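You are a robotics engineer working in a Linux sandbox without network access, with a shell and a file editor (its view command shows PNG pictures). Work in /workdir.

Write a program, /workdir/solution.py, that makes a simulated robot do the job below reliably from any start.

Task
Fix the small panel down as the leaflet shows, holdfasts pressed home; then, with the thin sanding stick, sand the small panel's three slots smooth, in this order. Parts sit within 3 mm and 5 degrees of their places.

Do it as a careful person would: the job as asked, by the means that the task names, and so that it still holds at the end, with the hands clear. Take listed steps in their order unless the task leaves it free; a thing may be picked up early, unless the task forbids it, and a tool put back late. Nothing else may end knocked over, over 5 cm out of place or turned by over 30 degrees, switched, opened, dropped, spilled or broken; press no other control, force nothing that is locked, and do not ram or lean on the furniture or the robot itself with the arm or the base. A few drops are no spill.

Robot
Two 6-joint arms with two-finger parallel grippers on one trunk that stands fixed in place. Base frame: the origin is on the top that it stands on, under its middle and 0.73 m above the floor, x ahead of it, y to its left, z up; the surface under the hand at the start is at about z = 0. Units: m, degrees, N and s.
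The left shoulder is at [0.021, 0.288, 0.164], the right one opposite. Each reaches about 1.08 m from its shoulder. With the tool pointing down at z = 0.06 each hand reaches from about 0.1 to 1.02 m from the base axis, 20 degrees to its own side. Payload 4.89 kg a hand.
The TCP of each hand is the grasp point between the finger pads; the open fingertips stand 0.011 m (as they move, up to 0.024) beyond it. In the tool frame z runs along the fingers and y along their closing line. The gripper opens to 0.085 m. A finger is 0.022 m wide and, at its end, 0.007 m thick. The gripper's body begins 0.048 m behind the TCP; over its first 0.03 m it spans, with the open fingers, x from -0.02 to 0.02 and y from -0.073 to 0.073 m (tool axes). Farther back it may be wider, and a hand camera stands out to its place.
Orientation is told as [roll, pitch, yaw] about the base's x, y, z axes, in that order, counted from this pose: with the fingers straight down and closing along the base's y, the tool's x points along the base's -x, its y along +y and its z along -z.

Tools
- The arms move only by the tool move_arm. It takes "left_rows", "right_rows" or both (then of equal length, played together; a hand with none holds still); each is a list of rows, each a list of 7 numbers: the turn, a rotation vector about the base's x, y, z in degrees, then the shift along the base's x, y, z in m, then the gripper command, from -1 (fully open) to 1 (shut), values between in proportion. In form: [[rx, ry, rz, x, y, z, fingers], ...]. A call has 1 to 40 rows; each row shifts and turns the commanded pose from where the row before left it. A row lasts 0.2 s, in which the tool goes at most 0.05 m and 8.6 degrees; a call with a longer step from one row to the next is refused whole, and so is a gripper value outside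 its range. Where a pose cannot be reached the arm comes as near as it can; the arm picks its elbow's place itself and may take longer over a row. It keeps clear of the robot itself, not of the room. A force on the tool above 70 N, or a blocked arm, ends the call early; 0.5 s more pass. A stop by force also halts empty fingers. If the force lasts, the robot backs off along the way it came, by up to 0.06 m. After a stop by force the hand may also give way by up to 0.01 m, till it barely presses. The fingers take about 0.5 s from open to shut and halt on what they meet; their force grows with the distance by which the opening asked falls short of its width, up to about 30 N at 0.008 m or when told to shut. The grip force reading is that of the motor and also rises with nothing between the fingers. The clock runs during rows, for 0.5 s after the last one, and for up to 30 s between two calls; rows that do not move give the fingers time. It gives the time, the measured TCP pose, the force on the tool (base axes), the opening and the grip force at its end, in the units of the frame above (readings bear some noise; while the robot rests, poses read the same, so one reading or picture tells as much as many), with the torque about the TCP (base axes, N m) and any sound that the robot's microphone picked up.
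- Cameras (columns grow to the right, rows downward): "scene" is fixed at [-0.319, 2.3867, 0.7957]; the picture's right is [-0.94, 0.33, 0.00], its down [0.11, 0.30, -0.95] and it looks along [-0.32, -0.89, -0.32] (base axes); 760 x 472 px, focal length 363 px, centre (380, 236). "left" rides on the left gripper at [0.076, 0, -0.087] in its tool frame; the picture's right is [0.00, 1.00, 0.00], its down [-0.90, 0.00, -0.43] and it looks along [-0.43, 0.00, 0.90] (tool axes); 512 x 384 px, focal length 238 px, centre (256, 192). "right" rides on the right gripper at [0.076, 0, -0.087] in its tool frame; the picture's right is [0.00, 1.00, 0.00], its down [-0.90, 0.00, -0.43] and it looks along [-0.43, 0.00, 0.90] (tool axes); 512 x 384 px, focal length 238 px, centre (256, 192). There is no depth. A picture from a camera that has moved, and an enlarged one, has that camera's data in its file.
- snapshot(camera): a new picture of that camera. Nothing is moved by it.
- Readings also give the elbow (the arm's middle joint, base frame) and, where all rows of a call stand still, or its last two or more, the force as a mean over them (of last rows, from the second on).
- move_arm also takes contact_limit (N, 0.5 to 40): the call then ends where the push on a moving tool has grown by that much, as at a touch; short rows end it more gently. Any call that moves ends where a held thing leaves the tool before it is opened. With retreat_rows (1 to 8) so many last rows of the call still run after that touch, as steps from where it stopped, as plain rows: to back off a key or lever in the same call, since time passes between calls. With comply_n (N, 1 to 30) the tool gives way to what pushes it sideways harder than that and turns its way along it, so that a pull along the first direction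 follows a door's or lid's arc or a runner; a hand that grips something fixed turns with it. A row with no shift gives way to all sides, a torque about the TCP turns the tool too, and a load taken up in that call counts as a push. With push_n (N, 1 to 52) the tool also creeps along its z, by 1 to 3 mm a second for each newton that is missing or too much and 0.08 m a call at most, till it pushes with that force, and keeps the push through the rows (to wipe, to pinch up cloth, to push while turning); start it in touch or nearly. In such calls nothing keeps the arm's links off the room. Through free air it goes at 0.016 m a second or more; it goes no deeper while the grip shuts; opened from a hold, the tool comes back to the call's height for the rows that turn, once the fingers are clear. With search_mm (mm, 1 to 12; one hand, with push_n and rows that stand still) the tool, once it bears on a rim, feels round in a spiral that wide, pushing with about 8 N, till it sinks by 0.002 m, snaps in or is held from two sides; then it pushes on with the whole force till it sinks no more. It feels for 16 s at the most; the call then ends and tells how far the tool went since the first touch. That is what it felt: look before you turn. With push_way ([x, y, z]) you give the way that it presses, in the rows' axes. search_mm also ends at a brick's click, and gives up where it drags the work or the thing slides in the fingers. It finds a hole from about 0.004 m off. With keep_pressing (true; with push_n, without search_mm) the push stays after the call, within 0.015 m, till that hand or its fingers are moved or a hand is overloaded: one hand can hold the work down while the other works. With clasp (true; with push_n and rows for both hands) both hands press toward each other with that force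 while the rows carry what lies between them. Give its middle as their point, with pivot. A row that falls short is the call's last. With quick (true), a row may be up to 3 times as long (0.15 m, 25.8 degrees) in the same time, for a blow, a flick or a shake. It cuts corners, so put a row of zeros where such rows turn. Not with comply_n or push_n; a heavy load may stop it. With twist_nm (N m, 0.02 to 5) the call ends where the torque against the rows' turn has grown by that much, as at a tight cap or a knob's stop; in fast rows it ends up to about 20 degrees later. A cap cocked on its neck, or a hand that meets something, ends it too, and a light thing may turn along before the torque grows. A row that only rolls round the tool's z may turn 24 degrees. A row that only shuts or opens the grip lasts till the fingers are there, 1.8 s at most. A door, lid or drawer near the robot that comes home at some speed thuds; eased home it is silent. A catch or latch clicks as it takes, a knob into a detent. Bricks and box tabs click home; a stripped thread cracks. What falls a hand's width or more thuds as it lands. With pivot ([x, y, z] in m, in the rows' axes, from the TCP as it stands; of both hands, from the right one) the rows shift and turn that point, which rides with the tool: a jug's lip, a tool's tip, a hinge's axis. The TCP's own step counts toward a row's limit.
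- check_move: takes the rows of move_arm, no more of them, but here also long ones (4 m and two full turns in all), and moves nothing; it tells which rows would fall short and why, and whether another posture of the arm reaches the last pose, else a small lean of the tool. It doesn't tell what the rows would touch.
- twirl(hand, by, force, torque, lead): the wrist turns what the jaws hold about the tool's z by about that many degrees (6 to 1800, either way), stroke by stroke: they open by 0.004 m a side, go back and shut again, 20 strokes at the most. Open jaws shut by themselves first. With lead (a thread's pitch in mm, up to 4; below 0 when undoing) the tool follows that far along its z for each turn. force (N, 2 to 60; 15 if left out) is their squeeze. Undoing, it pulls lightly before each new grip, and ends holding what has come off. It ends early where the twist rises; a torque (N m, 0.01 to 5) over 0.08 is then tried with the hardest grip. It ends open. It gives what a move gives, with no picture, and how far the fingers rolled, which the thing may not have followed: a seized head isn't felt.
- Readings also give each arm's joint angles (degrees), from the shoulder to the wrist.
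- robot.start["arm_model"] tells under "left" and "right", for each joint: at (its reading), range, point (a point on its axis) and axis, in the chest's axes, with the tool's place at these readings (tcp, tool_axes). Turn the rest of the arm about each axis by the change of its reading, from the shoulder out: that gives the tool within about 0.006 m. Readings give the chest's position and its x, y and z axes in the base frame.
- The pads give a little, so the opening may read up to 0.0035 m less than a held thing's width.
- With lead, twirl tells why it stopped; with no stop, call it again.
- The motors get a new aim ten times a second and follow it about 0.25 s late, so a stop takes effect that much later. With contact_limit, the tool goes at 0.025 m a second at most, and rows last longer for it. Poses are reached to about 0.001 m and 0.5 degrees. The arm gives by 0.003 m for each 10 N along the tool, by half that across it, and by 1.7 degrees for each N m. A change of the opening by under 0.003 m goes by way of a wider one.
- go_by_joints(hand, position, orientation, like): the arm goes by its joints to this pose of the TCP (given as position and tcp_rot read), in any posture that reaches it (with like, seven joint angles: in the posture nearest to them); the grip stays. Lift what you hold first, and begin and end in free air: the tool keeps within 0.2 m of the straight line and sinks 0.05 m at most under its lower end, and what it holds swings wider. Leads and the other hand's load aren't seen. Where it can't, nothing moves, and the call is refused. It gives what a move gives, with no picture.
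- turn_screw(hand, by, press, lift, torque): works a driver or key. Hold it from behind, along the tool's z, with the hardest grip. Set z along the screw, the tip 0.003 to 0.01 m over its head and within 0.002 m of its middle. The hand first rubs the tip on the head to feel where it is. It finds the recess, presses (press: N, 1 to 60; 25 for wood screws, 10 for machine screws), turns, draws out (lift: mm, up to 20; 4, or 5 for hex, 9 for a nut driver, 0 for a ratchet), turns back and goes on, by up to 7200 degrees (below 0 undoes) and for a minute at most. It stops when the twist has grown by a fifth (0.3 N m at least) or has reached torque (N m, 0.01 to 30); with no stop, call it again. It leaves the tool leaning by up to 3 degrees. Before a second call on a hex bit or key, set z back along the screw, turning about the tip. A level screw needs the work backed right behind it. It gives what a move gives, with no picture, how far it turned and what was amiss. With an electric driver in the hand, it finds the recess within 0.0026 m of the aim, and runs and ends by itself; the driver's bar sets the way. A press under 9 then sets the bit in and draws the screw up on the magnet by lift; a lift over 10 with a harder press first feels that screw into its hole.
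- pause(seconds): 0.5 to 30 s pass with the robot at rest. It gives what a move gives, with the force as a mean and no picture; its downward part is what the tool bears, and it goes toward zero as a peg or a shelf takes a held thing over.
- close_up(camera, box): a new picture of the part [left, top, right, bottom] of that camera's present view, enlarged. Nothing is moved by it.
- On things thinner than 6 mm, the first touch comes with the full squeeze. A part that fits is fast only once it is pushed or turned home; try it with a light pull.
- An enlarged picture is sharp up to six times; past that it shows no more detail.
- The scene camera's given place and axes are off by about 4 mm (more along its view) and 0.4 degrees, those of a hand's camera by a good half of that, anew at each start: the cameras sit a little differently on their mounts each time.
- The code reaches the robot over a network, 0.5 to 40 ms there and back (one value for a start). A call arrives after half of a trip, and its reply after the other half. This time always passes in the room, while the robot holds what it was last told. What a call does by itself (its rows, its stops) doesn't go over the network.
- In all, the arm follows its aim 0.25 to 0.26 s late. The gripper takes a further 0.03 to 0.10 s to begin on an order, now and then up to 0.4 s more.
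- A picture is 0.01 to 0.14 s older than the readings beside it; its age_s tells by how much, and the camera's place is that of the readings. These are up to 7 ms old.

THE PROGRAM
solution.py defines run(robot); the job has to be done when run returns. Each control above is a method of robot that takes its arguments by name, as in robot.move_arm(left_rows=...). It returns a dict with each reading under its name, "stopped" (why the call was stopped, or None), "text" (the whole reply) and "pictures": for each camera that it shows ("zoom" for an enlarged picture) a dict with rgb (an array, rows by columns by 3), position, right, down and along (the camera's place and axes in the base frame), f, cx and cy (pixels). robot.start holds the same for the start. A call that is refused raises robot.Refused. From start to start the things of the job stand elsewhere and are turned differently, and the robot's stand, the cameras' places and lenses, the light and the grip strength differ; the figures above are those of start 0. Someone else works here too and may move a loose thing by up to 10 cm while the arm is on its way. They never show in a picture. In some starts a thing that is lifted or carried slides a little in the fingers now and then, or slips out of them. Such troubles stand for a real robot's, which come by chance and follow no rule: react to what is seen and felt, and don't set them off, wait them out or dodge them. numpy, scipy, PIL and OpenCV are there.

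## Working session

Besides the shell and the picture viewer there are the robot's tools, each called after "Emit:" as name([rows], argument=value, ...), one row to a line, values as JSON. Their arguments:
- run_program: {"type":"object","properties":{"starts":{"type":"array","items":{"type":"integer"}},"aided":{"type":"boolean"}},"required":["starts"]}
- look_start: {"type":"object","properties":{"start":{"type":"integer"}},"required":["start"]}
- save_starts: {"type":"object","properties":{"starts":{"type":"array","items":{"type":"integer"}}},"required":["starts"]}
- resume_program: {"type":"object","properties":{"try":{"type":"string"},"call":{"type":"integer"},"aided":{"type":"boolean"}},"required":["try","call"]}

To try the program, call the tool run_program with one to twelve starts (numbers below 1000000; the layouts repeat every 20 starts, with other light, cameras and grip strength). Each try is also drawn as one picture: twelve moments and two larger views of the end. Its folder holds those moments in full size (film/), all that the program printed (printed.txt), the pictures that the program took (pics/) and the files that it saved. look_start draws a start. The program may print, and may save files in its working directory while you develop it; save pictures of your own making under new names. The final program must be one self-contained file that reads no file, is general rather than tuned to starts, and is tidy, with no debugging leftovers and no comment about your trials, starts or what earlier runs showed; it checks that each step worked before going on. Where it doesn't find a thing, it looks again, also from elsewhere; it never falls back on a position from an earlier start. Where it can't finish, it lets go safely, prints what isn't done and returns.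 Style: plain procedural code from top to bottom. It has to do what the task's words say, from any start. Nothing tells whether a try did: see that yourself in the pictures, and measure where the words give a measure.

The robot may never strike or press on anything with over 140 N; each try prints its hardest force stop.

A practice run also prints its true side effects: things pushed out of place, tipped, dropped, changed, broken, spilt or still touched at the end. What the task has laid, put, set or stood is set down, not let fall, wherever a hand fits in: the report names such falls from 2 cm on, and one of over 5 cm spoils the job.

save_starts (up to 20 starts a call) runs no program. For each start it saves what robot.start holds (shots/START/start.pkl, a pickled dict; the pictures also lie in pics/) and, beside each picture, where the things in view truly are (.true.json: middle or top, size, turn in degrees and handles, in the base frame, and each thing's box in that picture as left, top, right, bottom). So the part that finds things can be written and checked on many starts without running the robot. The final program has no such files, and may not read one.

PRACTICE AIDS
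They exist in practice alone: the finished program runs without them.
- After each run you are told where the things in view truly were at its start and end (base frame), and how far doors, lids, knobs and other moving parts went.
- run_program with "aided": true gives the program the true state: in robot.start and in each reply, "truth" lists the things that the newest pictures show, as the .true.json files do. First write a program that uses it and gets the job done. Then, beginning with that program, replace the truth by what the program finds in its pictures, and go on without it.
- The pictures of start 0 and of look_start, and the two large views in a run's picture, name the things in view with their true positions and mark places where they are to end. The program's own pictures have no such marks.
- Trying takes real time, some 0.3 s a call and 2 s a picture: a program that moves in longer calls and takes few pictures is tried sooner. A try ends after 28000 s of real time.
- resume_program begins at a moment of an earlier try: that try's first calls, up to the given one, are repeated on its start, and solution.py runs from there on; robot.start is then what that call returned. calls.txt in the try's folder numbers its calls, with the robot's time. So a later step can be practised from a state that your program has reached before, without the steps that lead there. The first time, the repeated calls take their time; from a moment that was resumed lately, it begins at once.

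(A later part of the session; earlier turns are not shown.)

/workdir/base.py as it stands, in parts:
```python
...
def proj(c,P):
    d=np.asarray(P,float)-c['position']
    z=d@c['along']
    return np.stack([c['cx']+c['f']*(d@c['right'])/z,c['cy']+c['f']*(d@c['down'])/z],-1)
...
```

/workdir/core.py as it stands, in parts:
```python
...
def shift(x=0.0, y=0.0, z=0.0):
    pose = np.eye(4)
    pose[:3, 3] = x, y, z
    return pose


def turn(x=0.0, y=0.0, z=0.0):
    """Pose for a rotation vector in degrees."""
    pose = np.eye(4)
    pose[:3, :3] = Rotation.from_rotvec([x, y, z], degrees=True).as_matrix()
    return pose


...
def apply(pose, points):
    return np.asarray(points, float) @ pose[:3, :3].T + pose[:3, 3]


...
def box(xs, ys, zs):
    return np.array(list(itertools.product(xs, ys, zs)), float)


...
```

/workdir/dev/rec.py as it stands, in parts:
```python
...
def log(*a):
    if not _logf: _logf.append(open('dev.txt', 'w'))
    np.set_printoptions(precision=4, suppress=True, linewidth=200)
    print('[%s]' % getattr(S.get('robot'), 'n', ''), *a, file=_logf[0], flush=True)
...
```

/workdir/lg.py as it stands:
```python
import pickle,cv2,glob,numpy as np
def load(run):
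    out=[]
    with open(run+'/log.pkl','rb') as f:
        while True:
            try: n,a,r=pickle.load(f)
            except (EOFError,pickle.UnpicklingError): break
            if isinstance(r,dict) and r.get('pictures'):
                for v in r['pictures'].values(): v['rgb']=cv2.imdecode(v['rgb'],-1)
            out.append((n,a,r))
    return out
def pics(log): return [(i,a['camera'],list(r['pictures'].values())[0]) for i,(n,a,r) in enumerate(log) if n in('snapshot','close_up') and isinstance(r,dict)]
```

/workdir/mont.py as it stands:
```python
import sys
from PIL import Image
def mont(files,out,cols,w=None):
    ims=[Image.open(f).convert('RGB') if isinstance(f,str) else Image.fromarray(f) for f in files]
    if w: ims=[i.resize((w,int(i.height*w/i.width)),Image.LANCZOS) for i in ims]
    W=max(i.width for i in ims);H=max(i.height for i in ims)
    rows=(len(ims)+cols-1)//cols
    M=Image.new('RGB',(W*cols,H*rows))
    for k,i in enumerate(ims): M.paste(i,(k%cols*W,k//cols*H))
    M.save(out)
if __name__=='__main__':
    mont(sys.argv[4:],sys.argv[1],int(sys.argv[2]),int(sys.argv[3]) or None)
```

View /workdir/v/a.png

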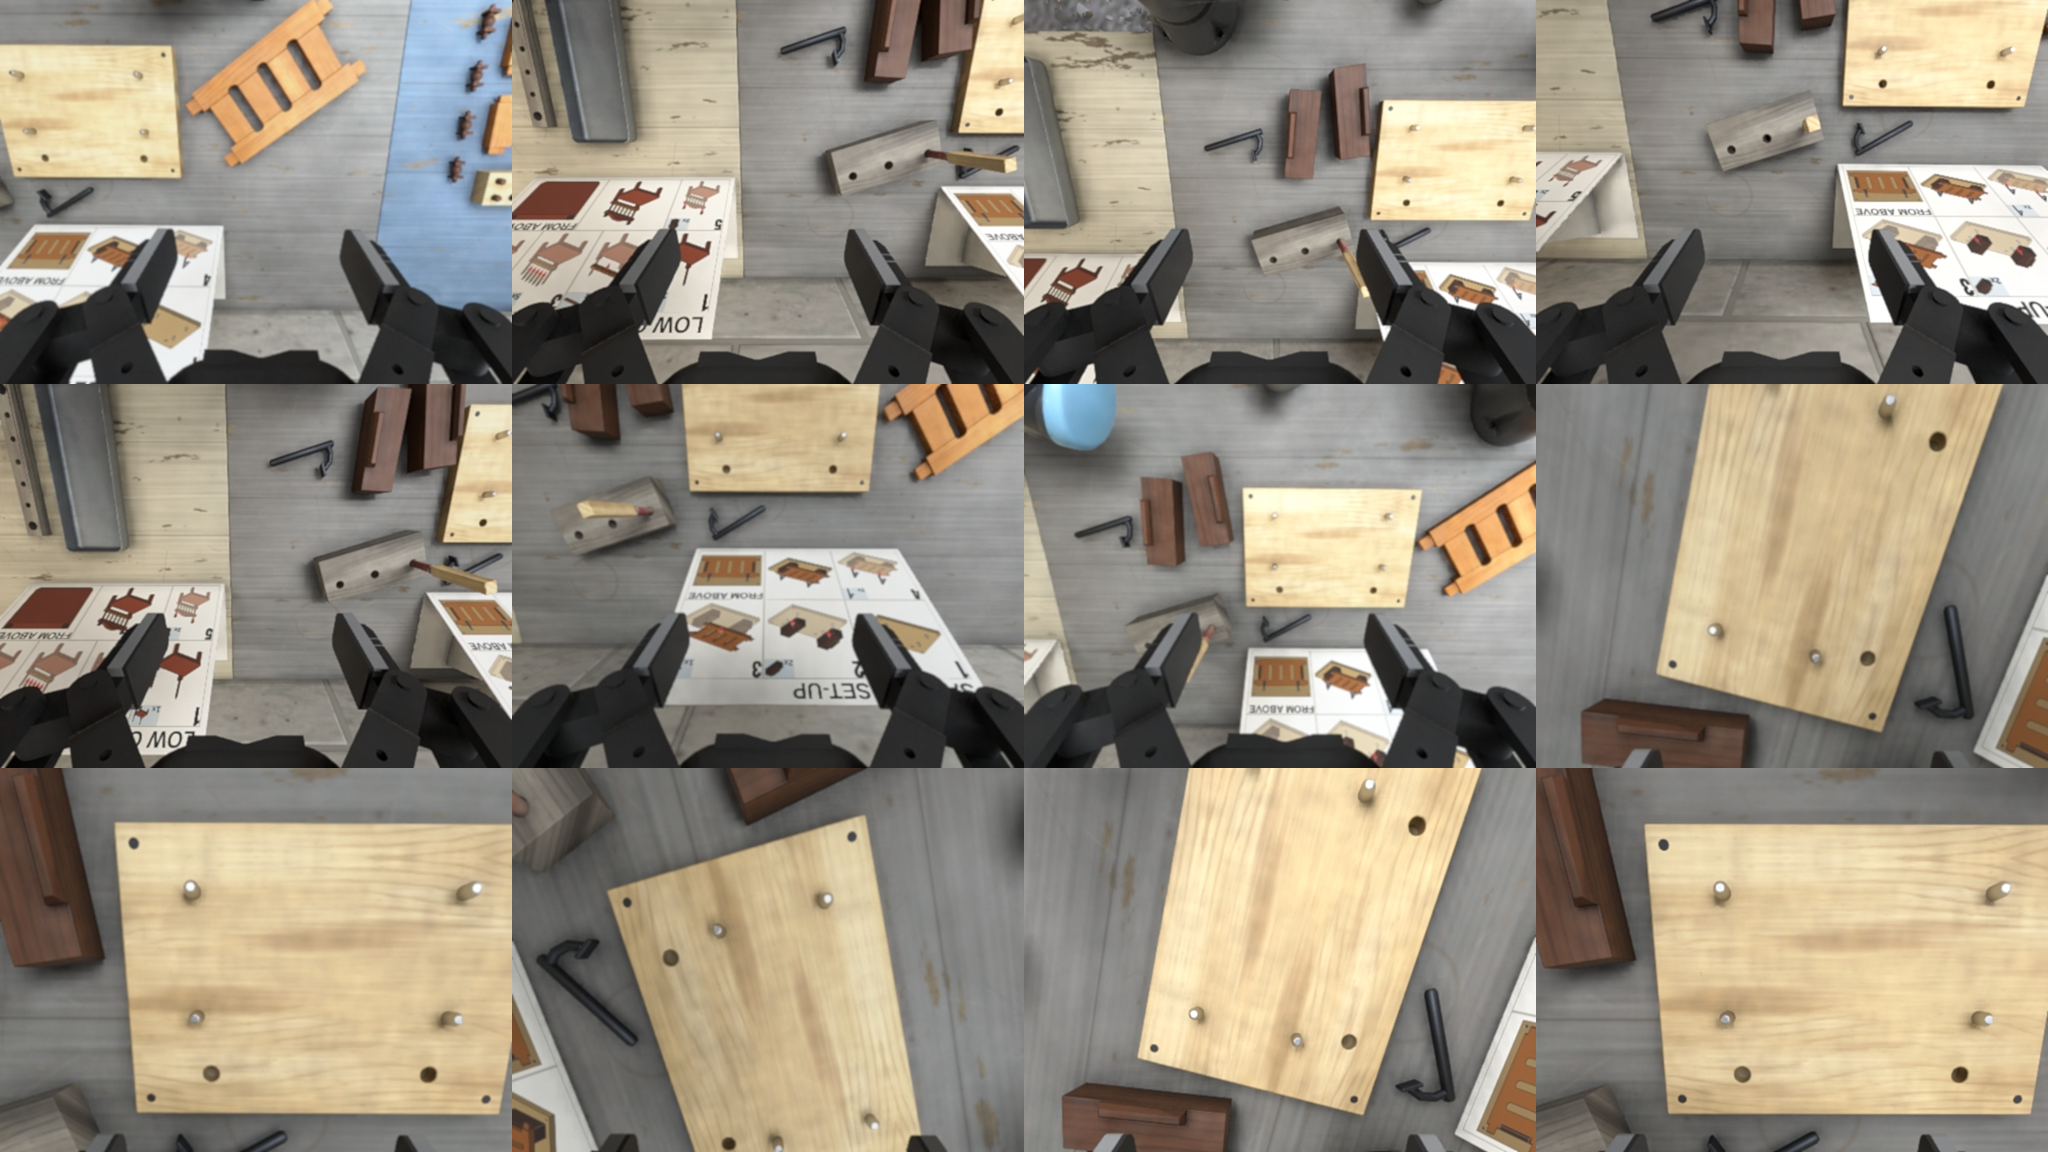

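Emit:
run_program(starts=[2,3,4,5,6,7,8,9,10,11,12,13], aided=true)

```text
start 2: the program ran to its end; ended at 56 s after 32 calls; force stops 0; side effects: none; picture: runs/006_start2/film.png
truly, at the start (base frame, m): bearer block middle [0.267, -0.115, 0.032], turned -92.0 degrees; bearer block middle [0.142, -0.259, 0.032], turned 112.0 degrees; small panel middle [0.3, 0.469, 0.01], turned 84.0 degrees; holdfast middle [0.473, -0.366, 0.009], turned 50.0 degrees; holdfast middle [0.576, -0.288, 0.009], turned -150.0 degrees; thin sanding stick middle [0.475, -0.152, 0.108], turned -131.0 degrees; leaflet middle [0.579, 0.191, 0.133], turned -83.0 degrees; tool stand middle [0.49, -0.226, 0.025], turned -70.0 degrees; leaflet middle [0.644, -0.725, 0.133], turned -90.0 degrees
truly, at the end (base frame, m): bearer block middle [0.267, -0.115, 0.032], turned -92.0 degrees; bearer block middle [0.142, -0.259, 0.032], turned 112.0 degrees; small panel middle [0.3, 0.469, 0.01], turned 84.0 degrees; holdfast middle [0.473, -0.366, 0.009], turned 50.0 degrees; holdfast middle [0.576, -0.288, 0.009], turned -150.0 degrees; thin sanding stick middle [0.475, -0.152, 0.108], turned -131.0 degrees; leaflet middle [0.579, 0.191, 0.133], turned -83.0 degrees; tool stand middle [0.49, -0.226, 0.025], turned -70.0 degrees

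start 3: the program ran to its end; ended at 54 s after 32 calls; force stops 0; side effects: none; picture: runs/006_start3/film.png
truly, at the start (base frame, m): bearer block middle [0.222, -0.11, 0.032], turned -84.0 degrees; bearer block middle [0.117, -0.264, 0.032], turned 104.0 degrees; small panel middle [0.296, 0.461, 0.01], turned -38.0 degrees; holdfast middle [0.531, -0.392, 0.009], turned 88.0 degrees; thin sanding stick middle [0.511, -0.108, 0.108], turned 56.0 degrees; leaflet middle [0.654, 0.162, 0.133], turned -85.0 degrees; leaflet middle [0.644, -0.725, 0.133], turned -90.0 degrees; tool stand middle [0.487, -0.18, 0.025], turned -99.0 degrees
truly, at the end (base frame, m): bearer block middle [0.222, -0.11, 0.032], turned -84.0 degrees; bearer block middle [0.117, -0.264, 0.032], turned 104.0 degrees; small panel middle [0.296, 0.461, 0.01], turned -38.0 degrees; holdfast middle [0.531, -0.392, 0.009], turned 88.0 degrees; holdfast middle [0.308, -0.269, 0.009], turned -42.0 degrees; thin sanding stick middle [0.511, -0.108, 0.108], turned 56.0 degrees

start 4: the program ran to its end; ended at 57 s after 32 calls; force stops 0; side effects: none; picture: runs/006_start4/film.png
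truly, at the start (base frame, m): bearer block middle [0.169, -0.223, 0.032], turned 87.0 degrees; bearer block middle [0.24, -0.318, 0.032], turned -94.0 degrees; small panel middle [0.299, 0.369, 0.01], turned -12.0 degrees; holdfast middle [0.38, -0.146, 0.034], turned 10.0 degrees; holdfast middle [0.376, -0.432, 0.009], turned 5.0 degrees; thin sanding stick middle [0.556, -0.254, 0.108], turned 38.0 degrees; leaflet middle [0.65, 0.027, 0.133], turned -86.0 degrees; leaflet middle [0.644, -0.825, 0.133], turned -90.0 degrees; tool stand middle [0.511, -0.316, 0.025], turned -117.0 degrees
truly, at the end (base frame, m): bearer block middle [0.169, -0.223, 0.032], turned 87.0 degrees; bearer block middle [0.24, -0.318, 0.032], turned -94.0 degrees; small panel middle [0.299, 0.369, 0.01], turned -12.0 degrees; holdfast middle [0.38, -0.146, 0.034], turned 10.0 degrees; holdfast middle [0.376, -0.432, 0.009], turned 5.0 degrees; thin sanding stick middle [0.556, -0.254, 0.108], turned 38.0 degrees; tool stand middle [0.511, -0.316, 0.025], turned -117.0 degrees

start 5: the program ran to its end; ended at 55 s after 32 calls; force stops 0; side effects: none; picture: runs/006_start5/film.png
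truly, at the start (base frame, m): bearer block middle [0.281, -0.125, 0.032], turned -92.0 degrees; bearer block middle [0.173, -0.287, 0.032], turned 54.0 degrees; small panel middle [0.439, 0.471, 0.01], turned 83.0 degrees; holdfast middle [0.507, 0.069, 0.009], turned 164.0 degrees; holdfast middle [0.568, -0.309, 0.009], turned 6.0 degrees; thin sanding stick middle [0.458, -0.148, 0.108], turned 65.0 degrees; leaflet middle [0.63, 0.058, 0.133], turned -86.0 degrees; tool stand middle [0.446, -0.224, 0.025], turned -90.0 degrees
truly, at the end (base frame, m): bearer block middle [0.281, -0.125, 0.032], turned -92.0 degrees; bearer block middle [0.173, -0.287, 0.032], turned 54.0 degrees; small panel middle [0.439, 0.471, 0.01], turned 83.0 degrees; holdfast middle [0.507, 0.069, 0.009], turned 164.0 degrees; holdfast middle [0.568, -0.309, 0.009], turned 6.0 degrees; thin sanding stick middle [0.458, -0.148, 0.108], turned 65.0 degrees; tool stand middle [0.446, -0.224, 0.025], turned -90.0 degrees

start 6: the program ran to its end; ended at 55 s after 32 calls; force stops 0; side effects: none; picture: runs/006_start6/film.png
truly, at the start (base frame, m): bearer block middle [0.14, -0.205, 0.032], turned -124.0 degrees; bearer block middle [0.268, -0.431, 0.032], turned -60.0 degrees; small panel middle [0.384, 0.376, 0.01], turned 110.0 degrees; holdfast middle [0.627, -0.196, 0.009], turned -167.0 degrees; holdfast middle [0.388, -0.436, 0.009], turned 130.0 degrees; thin sanding stick middle [0.467, -0.233, 0.108], turned -94.0 degrees; leaflet middle [0.652, 0.122, 0.133], turned -94.0 degrees; tool stand middle [0.455, -0.308, 0.025], turned -90.0 degrees; leaflet middle [0.644, -0.825, 0.133], turned -90.0 degrees
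truly, at the end (base frame, m): bearer block middle [0.14, -0.205, 0.032], turned -124.0 degrees; bearer block middle [0.268, -0.431, 0.032], turned -60.0 degrees; small panel middle [0.384, 0.376, 0.01], turned 110.0 degrees; holdfast middle [0.627, -0.196, 0.009], turned -167.0 degrees; holdfast middle [0.388, -0.436, 0.009], turned 130.0 degrees; thin sanding stick middle [0.467, -0.233, 0.108], turned -94.0 degrees; tool stand middle [0.455, -0.308, 0.025], turned -90.0 degrees

start 7: the program ran to its end; ended at 54 s after 32 calls; force stops 0; side effects: none; picture: runs/006_start7/film.png
truly, at the start (base frame, m): bearer block middle [0.29, -0.38, 0.032], turned 80.0 degrees; small panel middle [0.333, 0.469, 0.01], turned -47.0 degrees; holdfast middle [0.432, 0.083, 0.034], turned 120.0 degrees; holdfast middle [0.601, -0.209, 0.009], turned -10.0 degrees; thin sanding stick middle [0.453, -0.107, 0.108], turned 67.0 degrees; leaflet middle [0.675, 0.179, 0.133], turned -91.0 degrees; tool stand middle [0.444, -0.182, 0.025], turned -88.0 degrees
truly, at the end (base frame, m): bearer block middle [0.155, -0.052, 0.032], turned -168.0 degrees; bearer block middle [0.29, -0.38, 0.032], turned 80.0 degrees; small panel middle [0.333, 0.469, 0.01], turned -47.0 degrees; holdfast middle [0.432, 0.083, 0.034], turned 120.0 degrees; holdfast middle [0.601, -0.209, 0.009], turned -10.0 degrees; thin sanding stick middle [0.453, -0.107, 0.108], turned 67.0 degrees; tool stand middle [0.444, -0.182, 0.025], turned -88.0 degrees

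start 8: the program ran to its end; ended at 55 s after 32 calls; force stops 0; side effects: none; picture: runs/006_start8/film.png
truly, at the start (base frame, m): bearer block middle [0.189, -0.087, 0.032], turned 35.0 degrees; small panel middle [0.293, 0.386, 0.01], turned -8.0 degrees; holdfast middle [0.577, -0.15, 0.009], turned 21.0 degrees; holdfast middle [0.4, -0.13, 0.009], turned 84.0 degrees; thin sanding stick middle [0.506, -0.178, 0.108], turned -9.0 degrees; leaflet middle [0.615, 0.236, 0.133], turned -87.0 degrees; tool stand middle [0.464, -0.241, 0.025], turned -115.0 degrees; leaflet middle [0.644, -0.725, 0.133], turned -90.0 degrees
truly, at the end (base frame, m): bearer block middle [0.189, -0.087, 0.032], turned 35.0 degrees; bearer block middle [0.166, -0.276, 0.032], turned -138.0 degrees; small panel middle [0.293, 0.386, 0.01], turned -8.0 degrees; holdfast middle [0.577, -0.15, 0.009], turned 21.0 degrees; holdfast middle [0.4, -0.13, 0.009], turned 84.0 degrees; thin sanding stick middle [0.506, -0.178, 0.108], turned -9.0 degrees; leaflet middle [0.615, 0.236, 0.133], turned -87.0 degrees; tool stand middle [0.464, -0.241, 0.025], turned -115.0 degrees

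start 9: the program ran to its end; ended at 56 s after 32 calls; force stops 0; side effects: none; picture: runs/006_start9/film.png
truly, at the start (base frame, m): bearer block middle [0.262, -0.27, 0.032], turned -88.0 degrees; bearer block middle [0.3, -0.457, 0.032], turned 114.0 degrees; small panel middle [0.261, 0.356, 0.01], turned 74.0 degrees; holdfast middle [0.576, -0.316, 0.009], turned -159.0 degrees; holdfast middle [0.464, -0.485, 0.009], turned -95.0 degrees; thin sanding stick middle [0.467, -0.233, 0.108], turned 65.0 degrees; leaflet middle [0.621, 0.034, 0.133], turned -99.0 degrees; tool stand middle [0.455, -0.308, 0.025], turned -90.0 degrees
truly, at the end (base frame, m): bearer block middle [0.262, -0.27, 0.032], turned -88.0 degrees; bearer block middle [0.3, -0.457, 0.032], turned 114.0 degrees; small panel middle [0.261, 0.356, 0.01], turned 74.0 degrees; holdfast middle [0.576, -0.316, 0.009], turned -159.0 degrees; holdfast middle [0.464, -0.485, 0.009], turned -95.0 degrees; thin sanding stick middle [0.467, -0.233, 0.108], turned 65.0 degrees; tool stand middle [0.455, -0.308, 0.025], turned -90.0 degrees

start 10: the program ran to its end; ended at 55 s after 32 calls; force stops 0; side effects: none; picture: runs/006_start10/film.png
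truly, at the start (base frame, m): bearer block middle [0.219, -0.103, 0.032], turned -89.0 degrees; bearer block middle [0.261, -0.331, 0.032], turned 164.0 degrees; small panel middle [0.374, 0.492, 0.01], turned 71.0 degrees; holdfast middle [0.456, -0.41, 0.009], turned 158.0 degrees; holdfast middle [0.604, -0.216, 0.009], turned -134.0 degrees; thin sanding stick middle [0.454, -0.154, 0.108], turned 64.0 degrees; leaflet middle [0.663, 0.164, 0.133], turned -92.0 degrees; leaflet middle [0.644, -0.725, 0.133], turned -90.0 degrees; tool stand middle [0.441, -0.229, 0.025], turned -91.0 degrees
truly, at the end (base frame, m): bearer block middle [0.219, -0.103, 0.032], turned -89.0 degrees; bearer block middle [0.261, -0.331, 0.032], turned 164.0 degrees; small panel middle [0.374, 0.492, 0.01], turned 71.0 degrees; holdfast middle [0.456, -0.41, 0.009], turned 158.0 degrees; holdfast middle [0.604, -0.216, 0.009], turned -134.0 degrees; thin sanding stick middle [0.454, -0.154, 0.108], turned 64.0 degrees; tool stand middle [0.441, -0.229, 0.025], turned -91.0 degrees

start 11: the program ran to its end; ended at 57 s after 32 calls; force stops 0; side effects: none; picture: runs/006_start11/film.png
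truly, at the start (base frame, m): bearer block middle [0.312, -0.361, 0.032], turned -84.0 degrees; bearer block middle [0.356, -0.483, 0.032], turned -99.0 degrees; small panel middle [0.27, 0.248, 0.01], turned 173.0 degrees; holdfast middle [0.52, -0.128, 0.009], turned -38.0 degrees; holdfast middle [0.372, -0.309, 0.013], turned 95.0 degrees; thin sanding stick middle [0.517, -0.33, 0.108], turned 64.0 degrees; leaflet middle [0.675, -0.077, 0.133], turned -90.0 degrees; leaflet middle [0.644, -0.925, 0.133], turned -90.0 degrees
truly, at the end (base frame, m): bearer block middle [0.312, -0.361, 0.032], turned -84.0 degrees; bearer block middle [0.356, -0.483, 0.032], turned -99.0 degrees; small panel middle [0.27, 0.248, 0.01], turned 173.0 degrees; holdfast middle [0.52, -0.128, 0.009], turned -38.0 degrees; holdfast middle [0.372, -0.309, 0.013], turned 95.0 degrees; thin sanding stick middle [0.517, -0.33, 0.108], turned 64.0 degrees; tool stand middle [0.504, -0.405, 0.025], turned -91.0 degrees; bobbin middle [0.437, 0.635, 0.01], turned -85.0 degrees

start 12: the program ran to its end; ended at 56 s after 32 calls; force stops 0; side effects: none; picture: runs/006_start12/film.png
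truly, at the start (base frame, m): bearer block middle [0.086, -0.132, 0.032], turned -122.0 degrees; bearer block middle [0.367, -0.322, 0.032], turned -170.0 degrees; small panel middle [0.326, 0.324, 0.01], turned -31.0 degrees; holdfast middle [0.228, -0.42, 0.009], turned -3.0 degrees; holdfast middle [0.396, -0.486, 0.009], turned -70.0 degrees; thin sanding stick middle [0.564, -0.23, 0.108], turned 52.0 degrees; leaflet middle [0.631, 0.106, 0.133], turned -86.0 degrees; tool stand middle [0.536, -0.3, 0.025], turned -103.0 degrees; leaflet middle [0.644, -0.825, 0.133], turned -90.0 degrees
truly, at the end (base frame, m): bearer block middle [0.086, -0.132, 0.032], turned -122.0 degrees; bearer block middle [0.367, -0.322, 0.032], turned -170.0 degrees; small panel middle [0.326, 0.324, 0.01], turned -31.0 degrees; holdfast middle [0.228, -0.42, 0.009], turned -3.0 degrees; holdfast middle [0.396, -0.486, 0.009], turned -70.0 degrees; thin sanding stick middle [0.564, -0.23, 0.108], turned 52.0 degrees; tool stand middle [0.536, -0.3, 0.025], turned -103.0 degrees

start 13: the program ran to its end; ended at 55 s after 32 calls; force stops 0; side effects: none; picture: runs/006_start13/film.png
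truly, at the start (base frame, m): bearer block middle [0.269, -0.283, 0.032], turned -97.0 degrees; bearer block middle [0.293, -0.373, 0.032], turned -87.0 degrees; small panel middle [0.348, 0.268, 0.01], turned 10.0 degrees; holdfast middle [0.32, -0.51, 0.009], turned 89.0 degrees; holdfast middle [0.559, -0.386, 0.009], turned 152.0 degrees; thin sanding stick middle [0.476, -0.277, 0.108], turned 58.0 degrees; tool stand middle [0.455, -0.35, 0.025], turned -97.0 degrees; leaflet middle [0.652, -0.028, 0.133], turned -90.0 degrees
truly, at the end (base frame, m): bearer block middle [0.269, -0.283, 0.032], turned -97.0 degrees; bearer block middle [0.293, -0.373, 0.032], turned -87.0 degrees; small panel middle [0.348, 0.268, 0.01], turned 10.0 degrees; holdfast middle [0.32, -0.51, 0.009], turned 89.0 degrees; holdfast middle [0.559, -0.386, 0.009], turned 152.0 degrees; thin sanding stick middle [0.476, -0.277, 0.108], turned 58.0 degrees; tool stand middle [0.455, -0.35, 0.025], turned -97.0 degrees
```

Emit:
run_program(starts=[14,15,16,17,18,19], aided=true)

```text
start 14: the program ran to its end; ended at 54 s after 32 calls; force stops 0; side effects: none; picture: runs/007_start14/film.png
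truly, at the start (base frame, m): bearer block middle [0.163, -0.148, 0.032], turned 83.0 degrees; bearer block middle [0.185, -0.249, 0.032], turned 75.0 degrees; small panel middle [0.313, 0.466, 0.01], turned 173.0 degrees; holdfast middle [0.563, -0.299, 0.009], turned 157.0 degrees; holdfast middle [0.501, -0.014, 0.009], turned -15.0 degrees; thin sanding stick middle [0.457, -0.18, 0.108], turned 56.0 degrees; tool stand middle [0.434, -0.252, 0.025], turned -99.0 degrees; leaflet middle [0.661, 0.194, 0.133], turned -91.0 degrees; leaflet middle [0.644, -0.725, 0.133], turned -90.0 degrees
truly, at the end (base frame, m): bearer block middle [0.163, -0.148, 0.032], turned 83.0 degrees; bearer block middle [0.185, -0.249, 0.032], turned 75.0 degrees; small panel middle [0.313, 0.466, 0.01], turned 173.0 degrees; holdfast middle [0.563, -0.299, 0.009], turned 157.0 degrees; holdfast middle [0.501, -0.014, 0.009], turned -15.0 degrees; thin sanding stick middle [0.457, -0.18, 0.108], turned 56.0 degrees; tool stand middle [0.434, -0.252, 0.025], turned -99.0 degrees

start 15: the program ran to its end; ended at 54 s after 32 calls; force stops 0; side effects: none; picture: runs/007_start15/film.png
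truly, at the start (base frame, m): bearer block middle [0.292, -0.15, 0.032], turned -60.0 degrees; small panel middle [0.345, 0.464, 0.01], turned 156.0 degrees; holdfast middle [0.453, 0.073, 0.034], turned 73.0 degrees; holdfast middle [0.459, -0.403, 0.009], turned 68.0 degrees; thin sanding stick middle [0.522, -0.129, 0.108], turned 56.0 degrees; leaflet middle [0.663, 0.14, 0.133], turned -94.0 degrees; tool stand middle [0.498, -0.201, 0.025], turned -99.0 degrees
truly, at the end (base frame, m): bearer block middle [0.292, -0.15, 0.032], turned -60.0 degrees; bearer block middle [0.123, -0.278, 0.032], turned -92.0 degrees; small panel middle [0.345, 0.464, 0.01], turned 156.0 degrees; holdfast middle [0.453, 0.073, 0.034], turned 73.0 degrees; holdfast middle [0.459, -0.403, 0.009], turned 68.0 degrees; thin sanding stick middle [0.522, -0.129, 0.108], turned 56.0 degrees; tool stand middle [0.498, -0.201, 0.025], turned -99.0 degrees

start 16: the program ran to its end; ended at 54 s after 32 calls; force stops 0; side effects: none; picture: runs/007_start16/film.png
truly, at the start (base frame, m): bearer block middle [0.205, -0.19, 0.032], turned -82.0 degrees; bearer block middle [0.278, -0.341, 0.032], turned 18.0 degrees; small panel middle [0.333, 0.407, 0.01], turned 105.0 degrees; holdfast middle [0.448, 0.001, 0.009], turned -127.0 degrees; holdfast middle [0.515, -0.389, 0.009], turned -88.0 degrees; thin sanding stick middle [0.403, -0.171, 0.108], turned 67.0 degrees; leaflet middle [0.622, 0.075, 0.133], turned -92.0 degrees; tool stand middle [0.394, -0.246, 0.025], turned -88.0 degrees; leaflet middle [0.594, -0.775, 0.133], turned -90.0 degrees
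truly, at the end (base frame, m): bearer block middle [0.205, -0.19, 0.032], turned -82.0 degrees; bearer block middle [0.278, -0.341, 0.032], turned 18.0 degrees; small panel middle [0.333, 0.407, 0.01], turned 105.0 degrees; holdfast middle [0.448, 0.001, 0.009], turned -127.0 degrees; holdfast middle [0.515, -0.389, 0.009], turned -88.0 degrees; thin sanding stick middle [0.403, -0.171, 0.108], turned 67.0 degrees; tool stand middle [0.394, -0.246, 0.025], turned -88.0 degrees

start 17: the program ran to its end; ended at 54 s after 32 calls; force stops 0; side effects: none; picture: runs/007_start17/film.png
truly, at the start (base frame, m): bearer block middle [0.177, -0.119, 0.032], turned -87.0 degrees; small panel middle [0.349, 0.395, 0.01], turned 165.0 degrees; holdfast middle [0.5, -0.033, 0.009], turned -149.0 degrees; holdfast middle [0.639, -0.122, 0.009], turned 4.0 degrees; thin sanding stick middle [0.455, -0.163, 0.108], turned 64.0 degrees; leaflet middle [0.67, 0.195, 0.133], turned -89.0 degrees; tool stand middle [0.442, -0.238, 0.025], turned -91.0 degrees; leaflet middle [0.644, -0.725, 0.133], turned -90.0 degrees
truly, at the end (base frame, m): bearer block middle [0.177, -0.119, 0.032], turned -87.0 degrees; bearer block middle [0.191, -0.27, 0.032], turned -49.0 degrees; small panel middle [0.349, 0.395, 0.01], turned 165.0 degrees; holdfast middle [0.5, -0.033, 0.009], turned -149.0 degrees; holdfast middle [0.639, -0.122, 0.009], turned 4.0 degrees; thin sanding stick middle [0.455, -0.163, 0.108], turned 64.0 degrees; tool stand middle [0.442, -0.238, 0.025], turned -91.0 degrees

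start 18: the program ran to its end; ended at 54 s after 32 calls; force stops 0; side effects: none; picture: runs/007_start18/film.png
truly, at the start (base frame, m): bearer block middle [0.38, -0.114, 0.032], turned -90.0 degrees; bearer block middle [0.115, -0.199, 0.032], turned 35.0 degrees; small panel middle [0.343, 0.413, 0.01], turned -23.0 degrees; holdfast middle [0.323, -0.223, 0.009], turned 102.0 degrees; holdfast middle [0.568, -0.313, 0.009], turned 117.0 degrees; thin sanding stick middle [0.563, -0.122, 0.108], turned -51.0 degrees; leaflet middle [0.656, 0.241, 0.133], turned -89.0 degrees; tool stand middle [0.553, -0.197, 0.025], turned -89.0 degrees; leaflet middle [0.644, -0.725, 0.133], turned -90.0 degrees
truly, at the end (base frame, m): bearer block middle [0.38, -0.114, 0.032], turned -90.0 degrees; bearer block middle [0.115, -0.199, 0.032], turned 35.0 degrees; small panel middle [0.343, 0.413, 0.01], turned -23.0 degrees; holdfast middle [0.323, -0.223, 0.009], turned 102.0 degrees; holdfast middle [0.568, -0.313, 0.009], turned 117.0 degrees; thin sanding stick middle [0.563, -0.122, 0.108], turned -51.0 degrees; leaflet middle [0.656, 0.241, 0.133], turned -89.0 degrees

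start 19: the program ran to its end; ended at 55 s after 32 calls; force stops 0; side effects: none; picture: runs/007_start19/film.png
truly, at the start (base frame, m): bearer block middle [0.258, -0.217, 0.032], turned -103.0 degrees; bearer block middle [0.2, -0.34, 0.032], turned 63.0 degrees; small panel middle [0.314, 0.327, 0.01], turned -162.0 degrees; holdfast middle [0.521, 0.034, 0.009], turned 9.0 degrees; holdfast middle [0.375, -0.45, 0.009], turned -30.0 degrees; thin sanding stick middle [0.555, -0.229, 0.108], turned 61.0 degrees; leaflet middle [0.664, 0.037, 0.133], turned -90.0 degrees; tool stand middle [0.538, -0.303, 0.025], turned -94.0 degrees
truly, at the end (base frame, m): bearer block middle [0.258, -0.217, 0.032], turned -103.0 degrees; bearer block middle [0.2, -0.34, 0.032], turned 63.0 degrees; small panel middle [0.314, 0.327, 0.01], turned -162.0 degrees; holdfast middle [0.521, 0.034, 0.009], turned 9.0 degrees; holdfast middle [0.375, -0.45, 0.009], turned -30.0 degrees; thin sanding stick middle [0.555, -0.229, 0.108], turned 61.0 degrees; tool stand middle [0.538, -0.303, 0.025], turned -94.0 degrees
```

```bash
cd /workdir; df -h . | tail -1
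python3 - <<'E'
from lg import *; from mont import mont
ims=[]
for s in [3,4,8,11,12,13,15,16,17,18,9,19]:
    l=load(glob.glob(f'runs/00[567]_start{s}')[0]); P=pics(l)
    ims.append(P[2][2]['rgb'][:300])
mont(ims,'v/a.png',4)
E
```

```text
/dev/vda        252G  1.8G   80G   3% /
```

View /workdir/v/a.png

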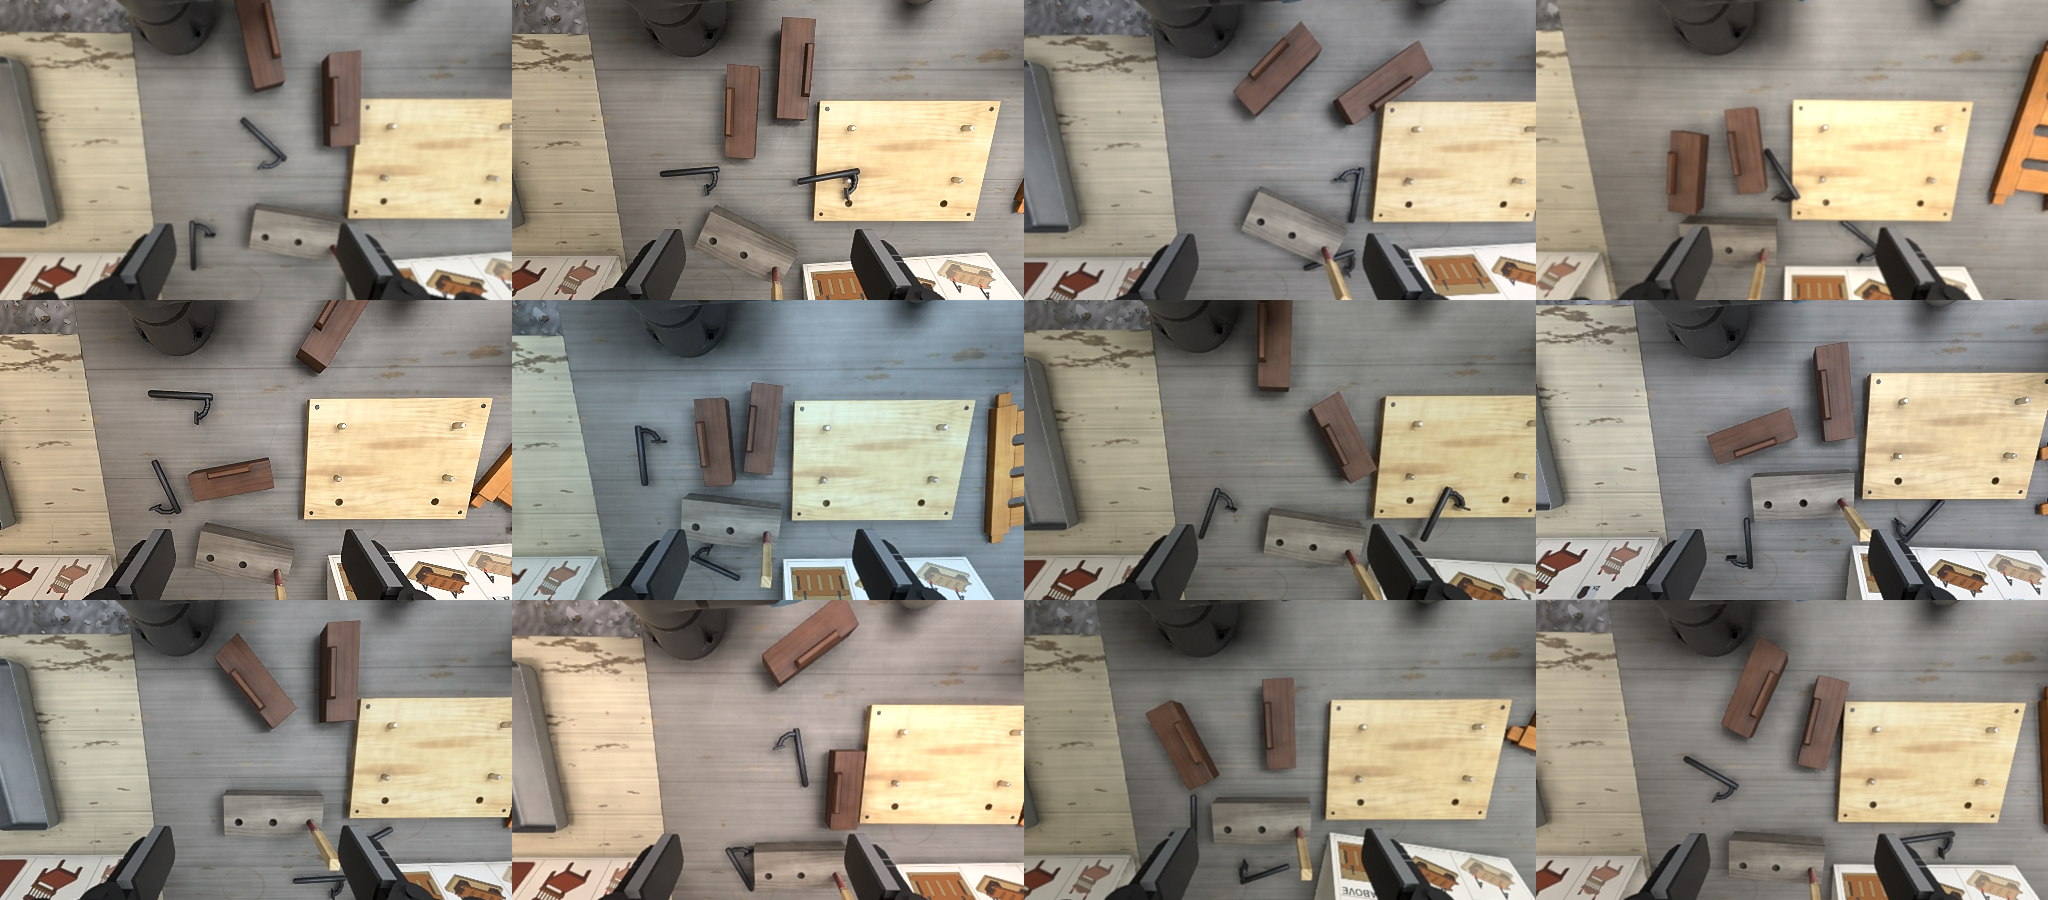

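```bash
cd /workdir; cat > ds.py <<'E'
from lg import *
import core as C, numpy as np, re
def truth_of(l):
    T={}
    for n,a,r in l:
        if isinstance(r,dict):
            for o in r.get('truth',[]): T[(o['name'],tuple(o['centre']))]=o
    return list(T.values())
def survey(s):
    l=load(glob.glob(f'runs/00[567]_start{s}')[0]); return l,truth_of(l)
E
python3 - <<'E'
from ds import *; from base import proj
np.set_printoptions(precision=2,suppress=True,linewidth=200)
for s in range(20):
    l,T=survey(s); P=pics(l)
    row=[]
    for k,name,offs,z in [(2,'bearer block',[(0,a) for a in(-.06,-.05,.05,.06)],0.05),(0,'small panel',[(a,b) for a in (-.1,0,.1) for b in(-.06,.06)],0.02),(3,'tool stand',[(a,-.02) for a in(-.03,0,.06)],0.05),(6,'board',None,0.025),(1,'thin sanding stick',[(0,0)],0.15),(1,'thin sanding stick',[(0,0)],0.07),(5,'leaflet',[(0,0)],0.13)]:
        c=P[k][2]; im=cv2.GaussianBlur(c['rgb'].astype(np.float32),(0,0),0.8)
        g=C.box(np.arange(.1,.5,.01),np.arange(-.45,.55,.01),[0]); uv=proj(c,g); uv=uv[(uv[:,0]>0)&(uv[:,0]<511)&(uv[:,1]>0)&(uv[:,1]<225)].astype(int)
        px=np.log(im[uv[:,1],uv[:,0]]+8); w=px[:,0]-px[:,2]; tab=np.median(px[w<np.percentile(w,45)],0)
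        if name=='board': pts=np.array([[.35,0.0,z],[.3,.03,z],[.4,-.02,z]])
        else:
            o=[o for o in T if o['name']==name][0]; pts=C.apply(C.shift(*o['centre'][:2])@C.turn(z=o['yaw']),[(a,b,z) for a,b in offs])
        uv=proj(c,pts).astype(int).clip(0,[511,383]); v=np.median(np.log(im[uv[:,1],uv[:,0]]+8),0)-tab
        row.append('%5.2f %5.2f %5.2f'%(v.mean(),v[0]-v[1],v[1]-v[2]))
    print(s,' | '.join(row),np.exp(tab).astype(int))
E
```

```text
0 -0.23  0.19  0.06 |  0.17  0.29  0.37 |  0.01  0.03  0.05 |  0.37  0.11  0.22 | -0.49  0.15  0.30 | -1.03  0.42  0.07 | -0.62  0.15  0.07 [121 119 115]
1 -0.22  0.19  0.06 |  0.22  0.24  0.33 |  0.13  0.03  0.04 |  0.36  0.07  0.20 | -0.55  0.16  0.32 | -1.00  0.51  0.06 |  0.33  0.07  0.12 [133 133 129]
2 -0.23  0.19  0.07 |  0.24  0.28  0.35 |  0.08  0.02  0.03 |  0.33  0.11  0.22 | -0.64  0.15  0.30 | -1.19  0.52  0.07 |  0.28  0.06  0.10 [144 137 130]
3 -0.24  0.18  0.06 |  0.20  0.28  0.36 |  0.09  0.02  0.03 |  0.36  0.09  0.21 | -0.66  0.18  0.34 | -0.99  0.43  0.07 |  0.35  0.06  0.12 [146 144 139]
4 -0.25  0.20  0.07 |  0.05  0.31  0.44 | -0.09  0.03  0.05 |  0.34  0.10  0.25 | -0.52  0.19  0.33 | -0.91  0.50  0.06 |  0.34  0.08  0.14 [114 117 116]
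5 -0.21  0.20  0.08 |  0.06  0.30  0.44 |  0.19  0.03  0.05 |  0.32  0.07  0.22 | -0.71  0.18  0.30 | -1.21  0.43  0.08 |  0.28  0.07  0.11 [129 132 132]
6 -0.29  0.21  0.09 |  0.09  0.30  0.40 | -0.01  0.03  0.04 |  0.28  0.09  0.24 | -0.63  0.16  0.32 | -1.04  0.47  0.07 |  0.38  0.05  0.11 [146 138 124]
7 -0.46  0.26  0.14 |  0.19  0.30  0.34 |  0.06  0.02  0.02 |  0.33  0.11  0.23 | -0.64  0.17  0.30 | -1.24  0.51  0.06 |  0.34  0.06  0.13 [137 138 140]
8 -0.24  0.19  0.06 |  0.17  0.31  0.40 |  0.04  0.02  0.03 |  0.37  0.08  0.21 | -0.43  0.15  0.30 | -1.05  0.45  0.03 |  0.31  0.06  0.12 [116 115 114]
9 -0.32  0.22  0.09 |  0.05  0.32  0.38 |  0.07  0.05  0.08 |  0.31  0.10  0.24 | -0.60  0.16  0.30 | -1.08  0.52  0.06 |  0.33  0.07  0.13 [135 136 133]
10 -0.24  0.18  0.06 |  0.16  0.30  0.41 |  0.08  0.01  0.04 |  0.35  0.12  0.23 | -0.59  0.15  0.30 | -1.07  0.51  0.05 |  0.43  0.06  0.13 [116 115 112]
11 -0.43  0.25  0.12 | -0.06  0.36  0.50 |  0.09  0.03  0.05 |  0.25  0.07  0.23 | -0.34  0.15  0.30 | -0.88  0.41  0.10 | -0.08  0.01 -0.02 [183 192 198]
12 -0.30  0.22  0.09 |  0.04  0.24  0.42 | -0.00  0.03  0.04 |  0.23 -0.02  0.23 | -0.36  0.21  0.36 | -1.02  0.54  0.10 |  0.35  0.01  0.13 [175 168 163]
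13 -0.26  0.22  0.09 | -0.01  0.32  0.47 |  0.04  0.01  0.02 |  0.30  0.10  0.25 | -0.44  0.18  0.32 | -0.87  0.50  0.10 |  0.31  0.07  0.14 [156 150 146]
14 -0.26  0.19  0.06 |  0.17  0.29  0.37 |  0.06  0.02  0.05 |  0.36  0.11  0.23 | -0.60  0.16  0.30 | -1.25  0.51  0.02 |  0.37  0.05  0.10 [151 136 124]
15 -0.27  0.21  0.09 |  0.20  0.28  0.36 |  0.15  0.02  0.04 |  0.34  0.09  0.22 | -0.57  0.14  0.24 | -0.47  0.15  0.05 |  0.38  0.06  0.13 [141 132 124]
16 -0.22  0.19  0.07 |  0.15  0.31  0.37 |  0.06  0.03  0.04 |  0.42  0.13  0.24 | -0.30  0.14  0.30 | -0.82  0.48  0.04 |  0.43  0.07  0.14 [115 116 122]
17 -0.25  0.20  0.07 |  0.12  0.30  0.38 |  0.14  0.03  0.03 |  0.35  0.10  0.22 | -0.74  0.17  0.32 | -1.04  0.40  0.04 |  0.34  0.06  0.13 [139 138 132]
18 -0.43  0.25  0.11 |  0.13  0.30  0.37 | -0.06  0.04  0.05 |  0.33  0.08  0.21 | -0.35  0.17  0.33 | -0.76  0.41  0.06 |  0.26  0.04  0.08 [130 129 128]
19 -0.24  0.20  0.08 |  0.02  0.31  0.43 | -0.06  0.03  0.05 |  0.31  0.09  0.25 | -0.39  0.17  0.33 | -0.69  0.40  0.03 |  0.28  0.07  0.14 [151 150 146]
```

```bash
cd /workdir; python3 - <<'E'
from ds import *; from base import proj
from mont import mont
ims=[]
for s,k in [(3,2),(13,1),(11,3),(12,6)]:
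    l,T=survey(s); P=pics(l); c=P[k][2]
    im=c['rgb'].astype(np.float32)
    if s==3: print(im[60,260],im[100,345],im[180,420],im[150,200],im[131,253])
    g=C.box(np.arange(.1,.5,.01),np.arange(-.45,.55,.01),[0]); uv=proj(c,g); uv=uv[(uv[:,0]>0)&(uv[:,0]<511)&(uv[:,1]>0)&(uv[:,1]<225)].astype(int)
    L=np.log(cv2.GaussianBlur(im,(0,0),0.7)+8); px=L[uv[:,1],uv[:,0]]; w=px[:,0]-px[:,2]; tab=np.median(px[w<np.percentile(w,45)],0); L-=tab
    for f in (L[...,0]/2+.7,(L[...,0]-L[...,1])*1.5+.1,(L[...,1]-L[...,2])*1.5+.1):
        ims.append(np.repeat((f.clip(0,1)*255).astype(np.uint8)[:300,:,None],3,2))
mont(ims,'v/a.png',3)
E
```

```text
[113.  87.  76.] [115.  96.  90.] [244. 229. 186.] [147. 143. 137.] [70. 71. 72.]
```

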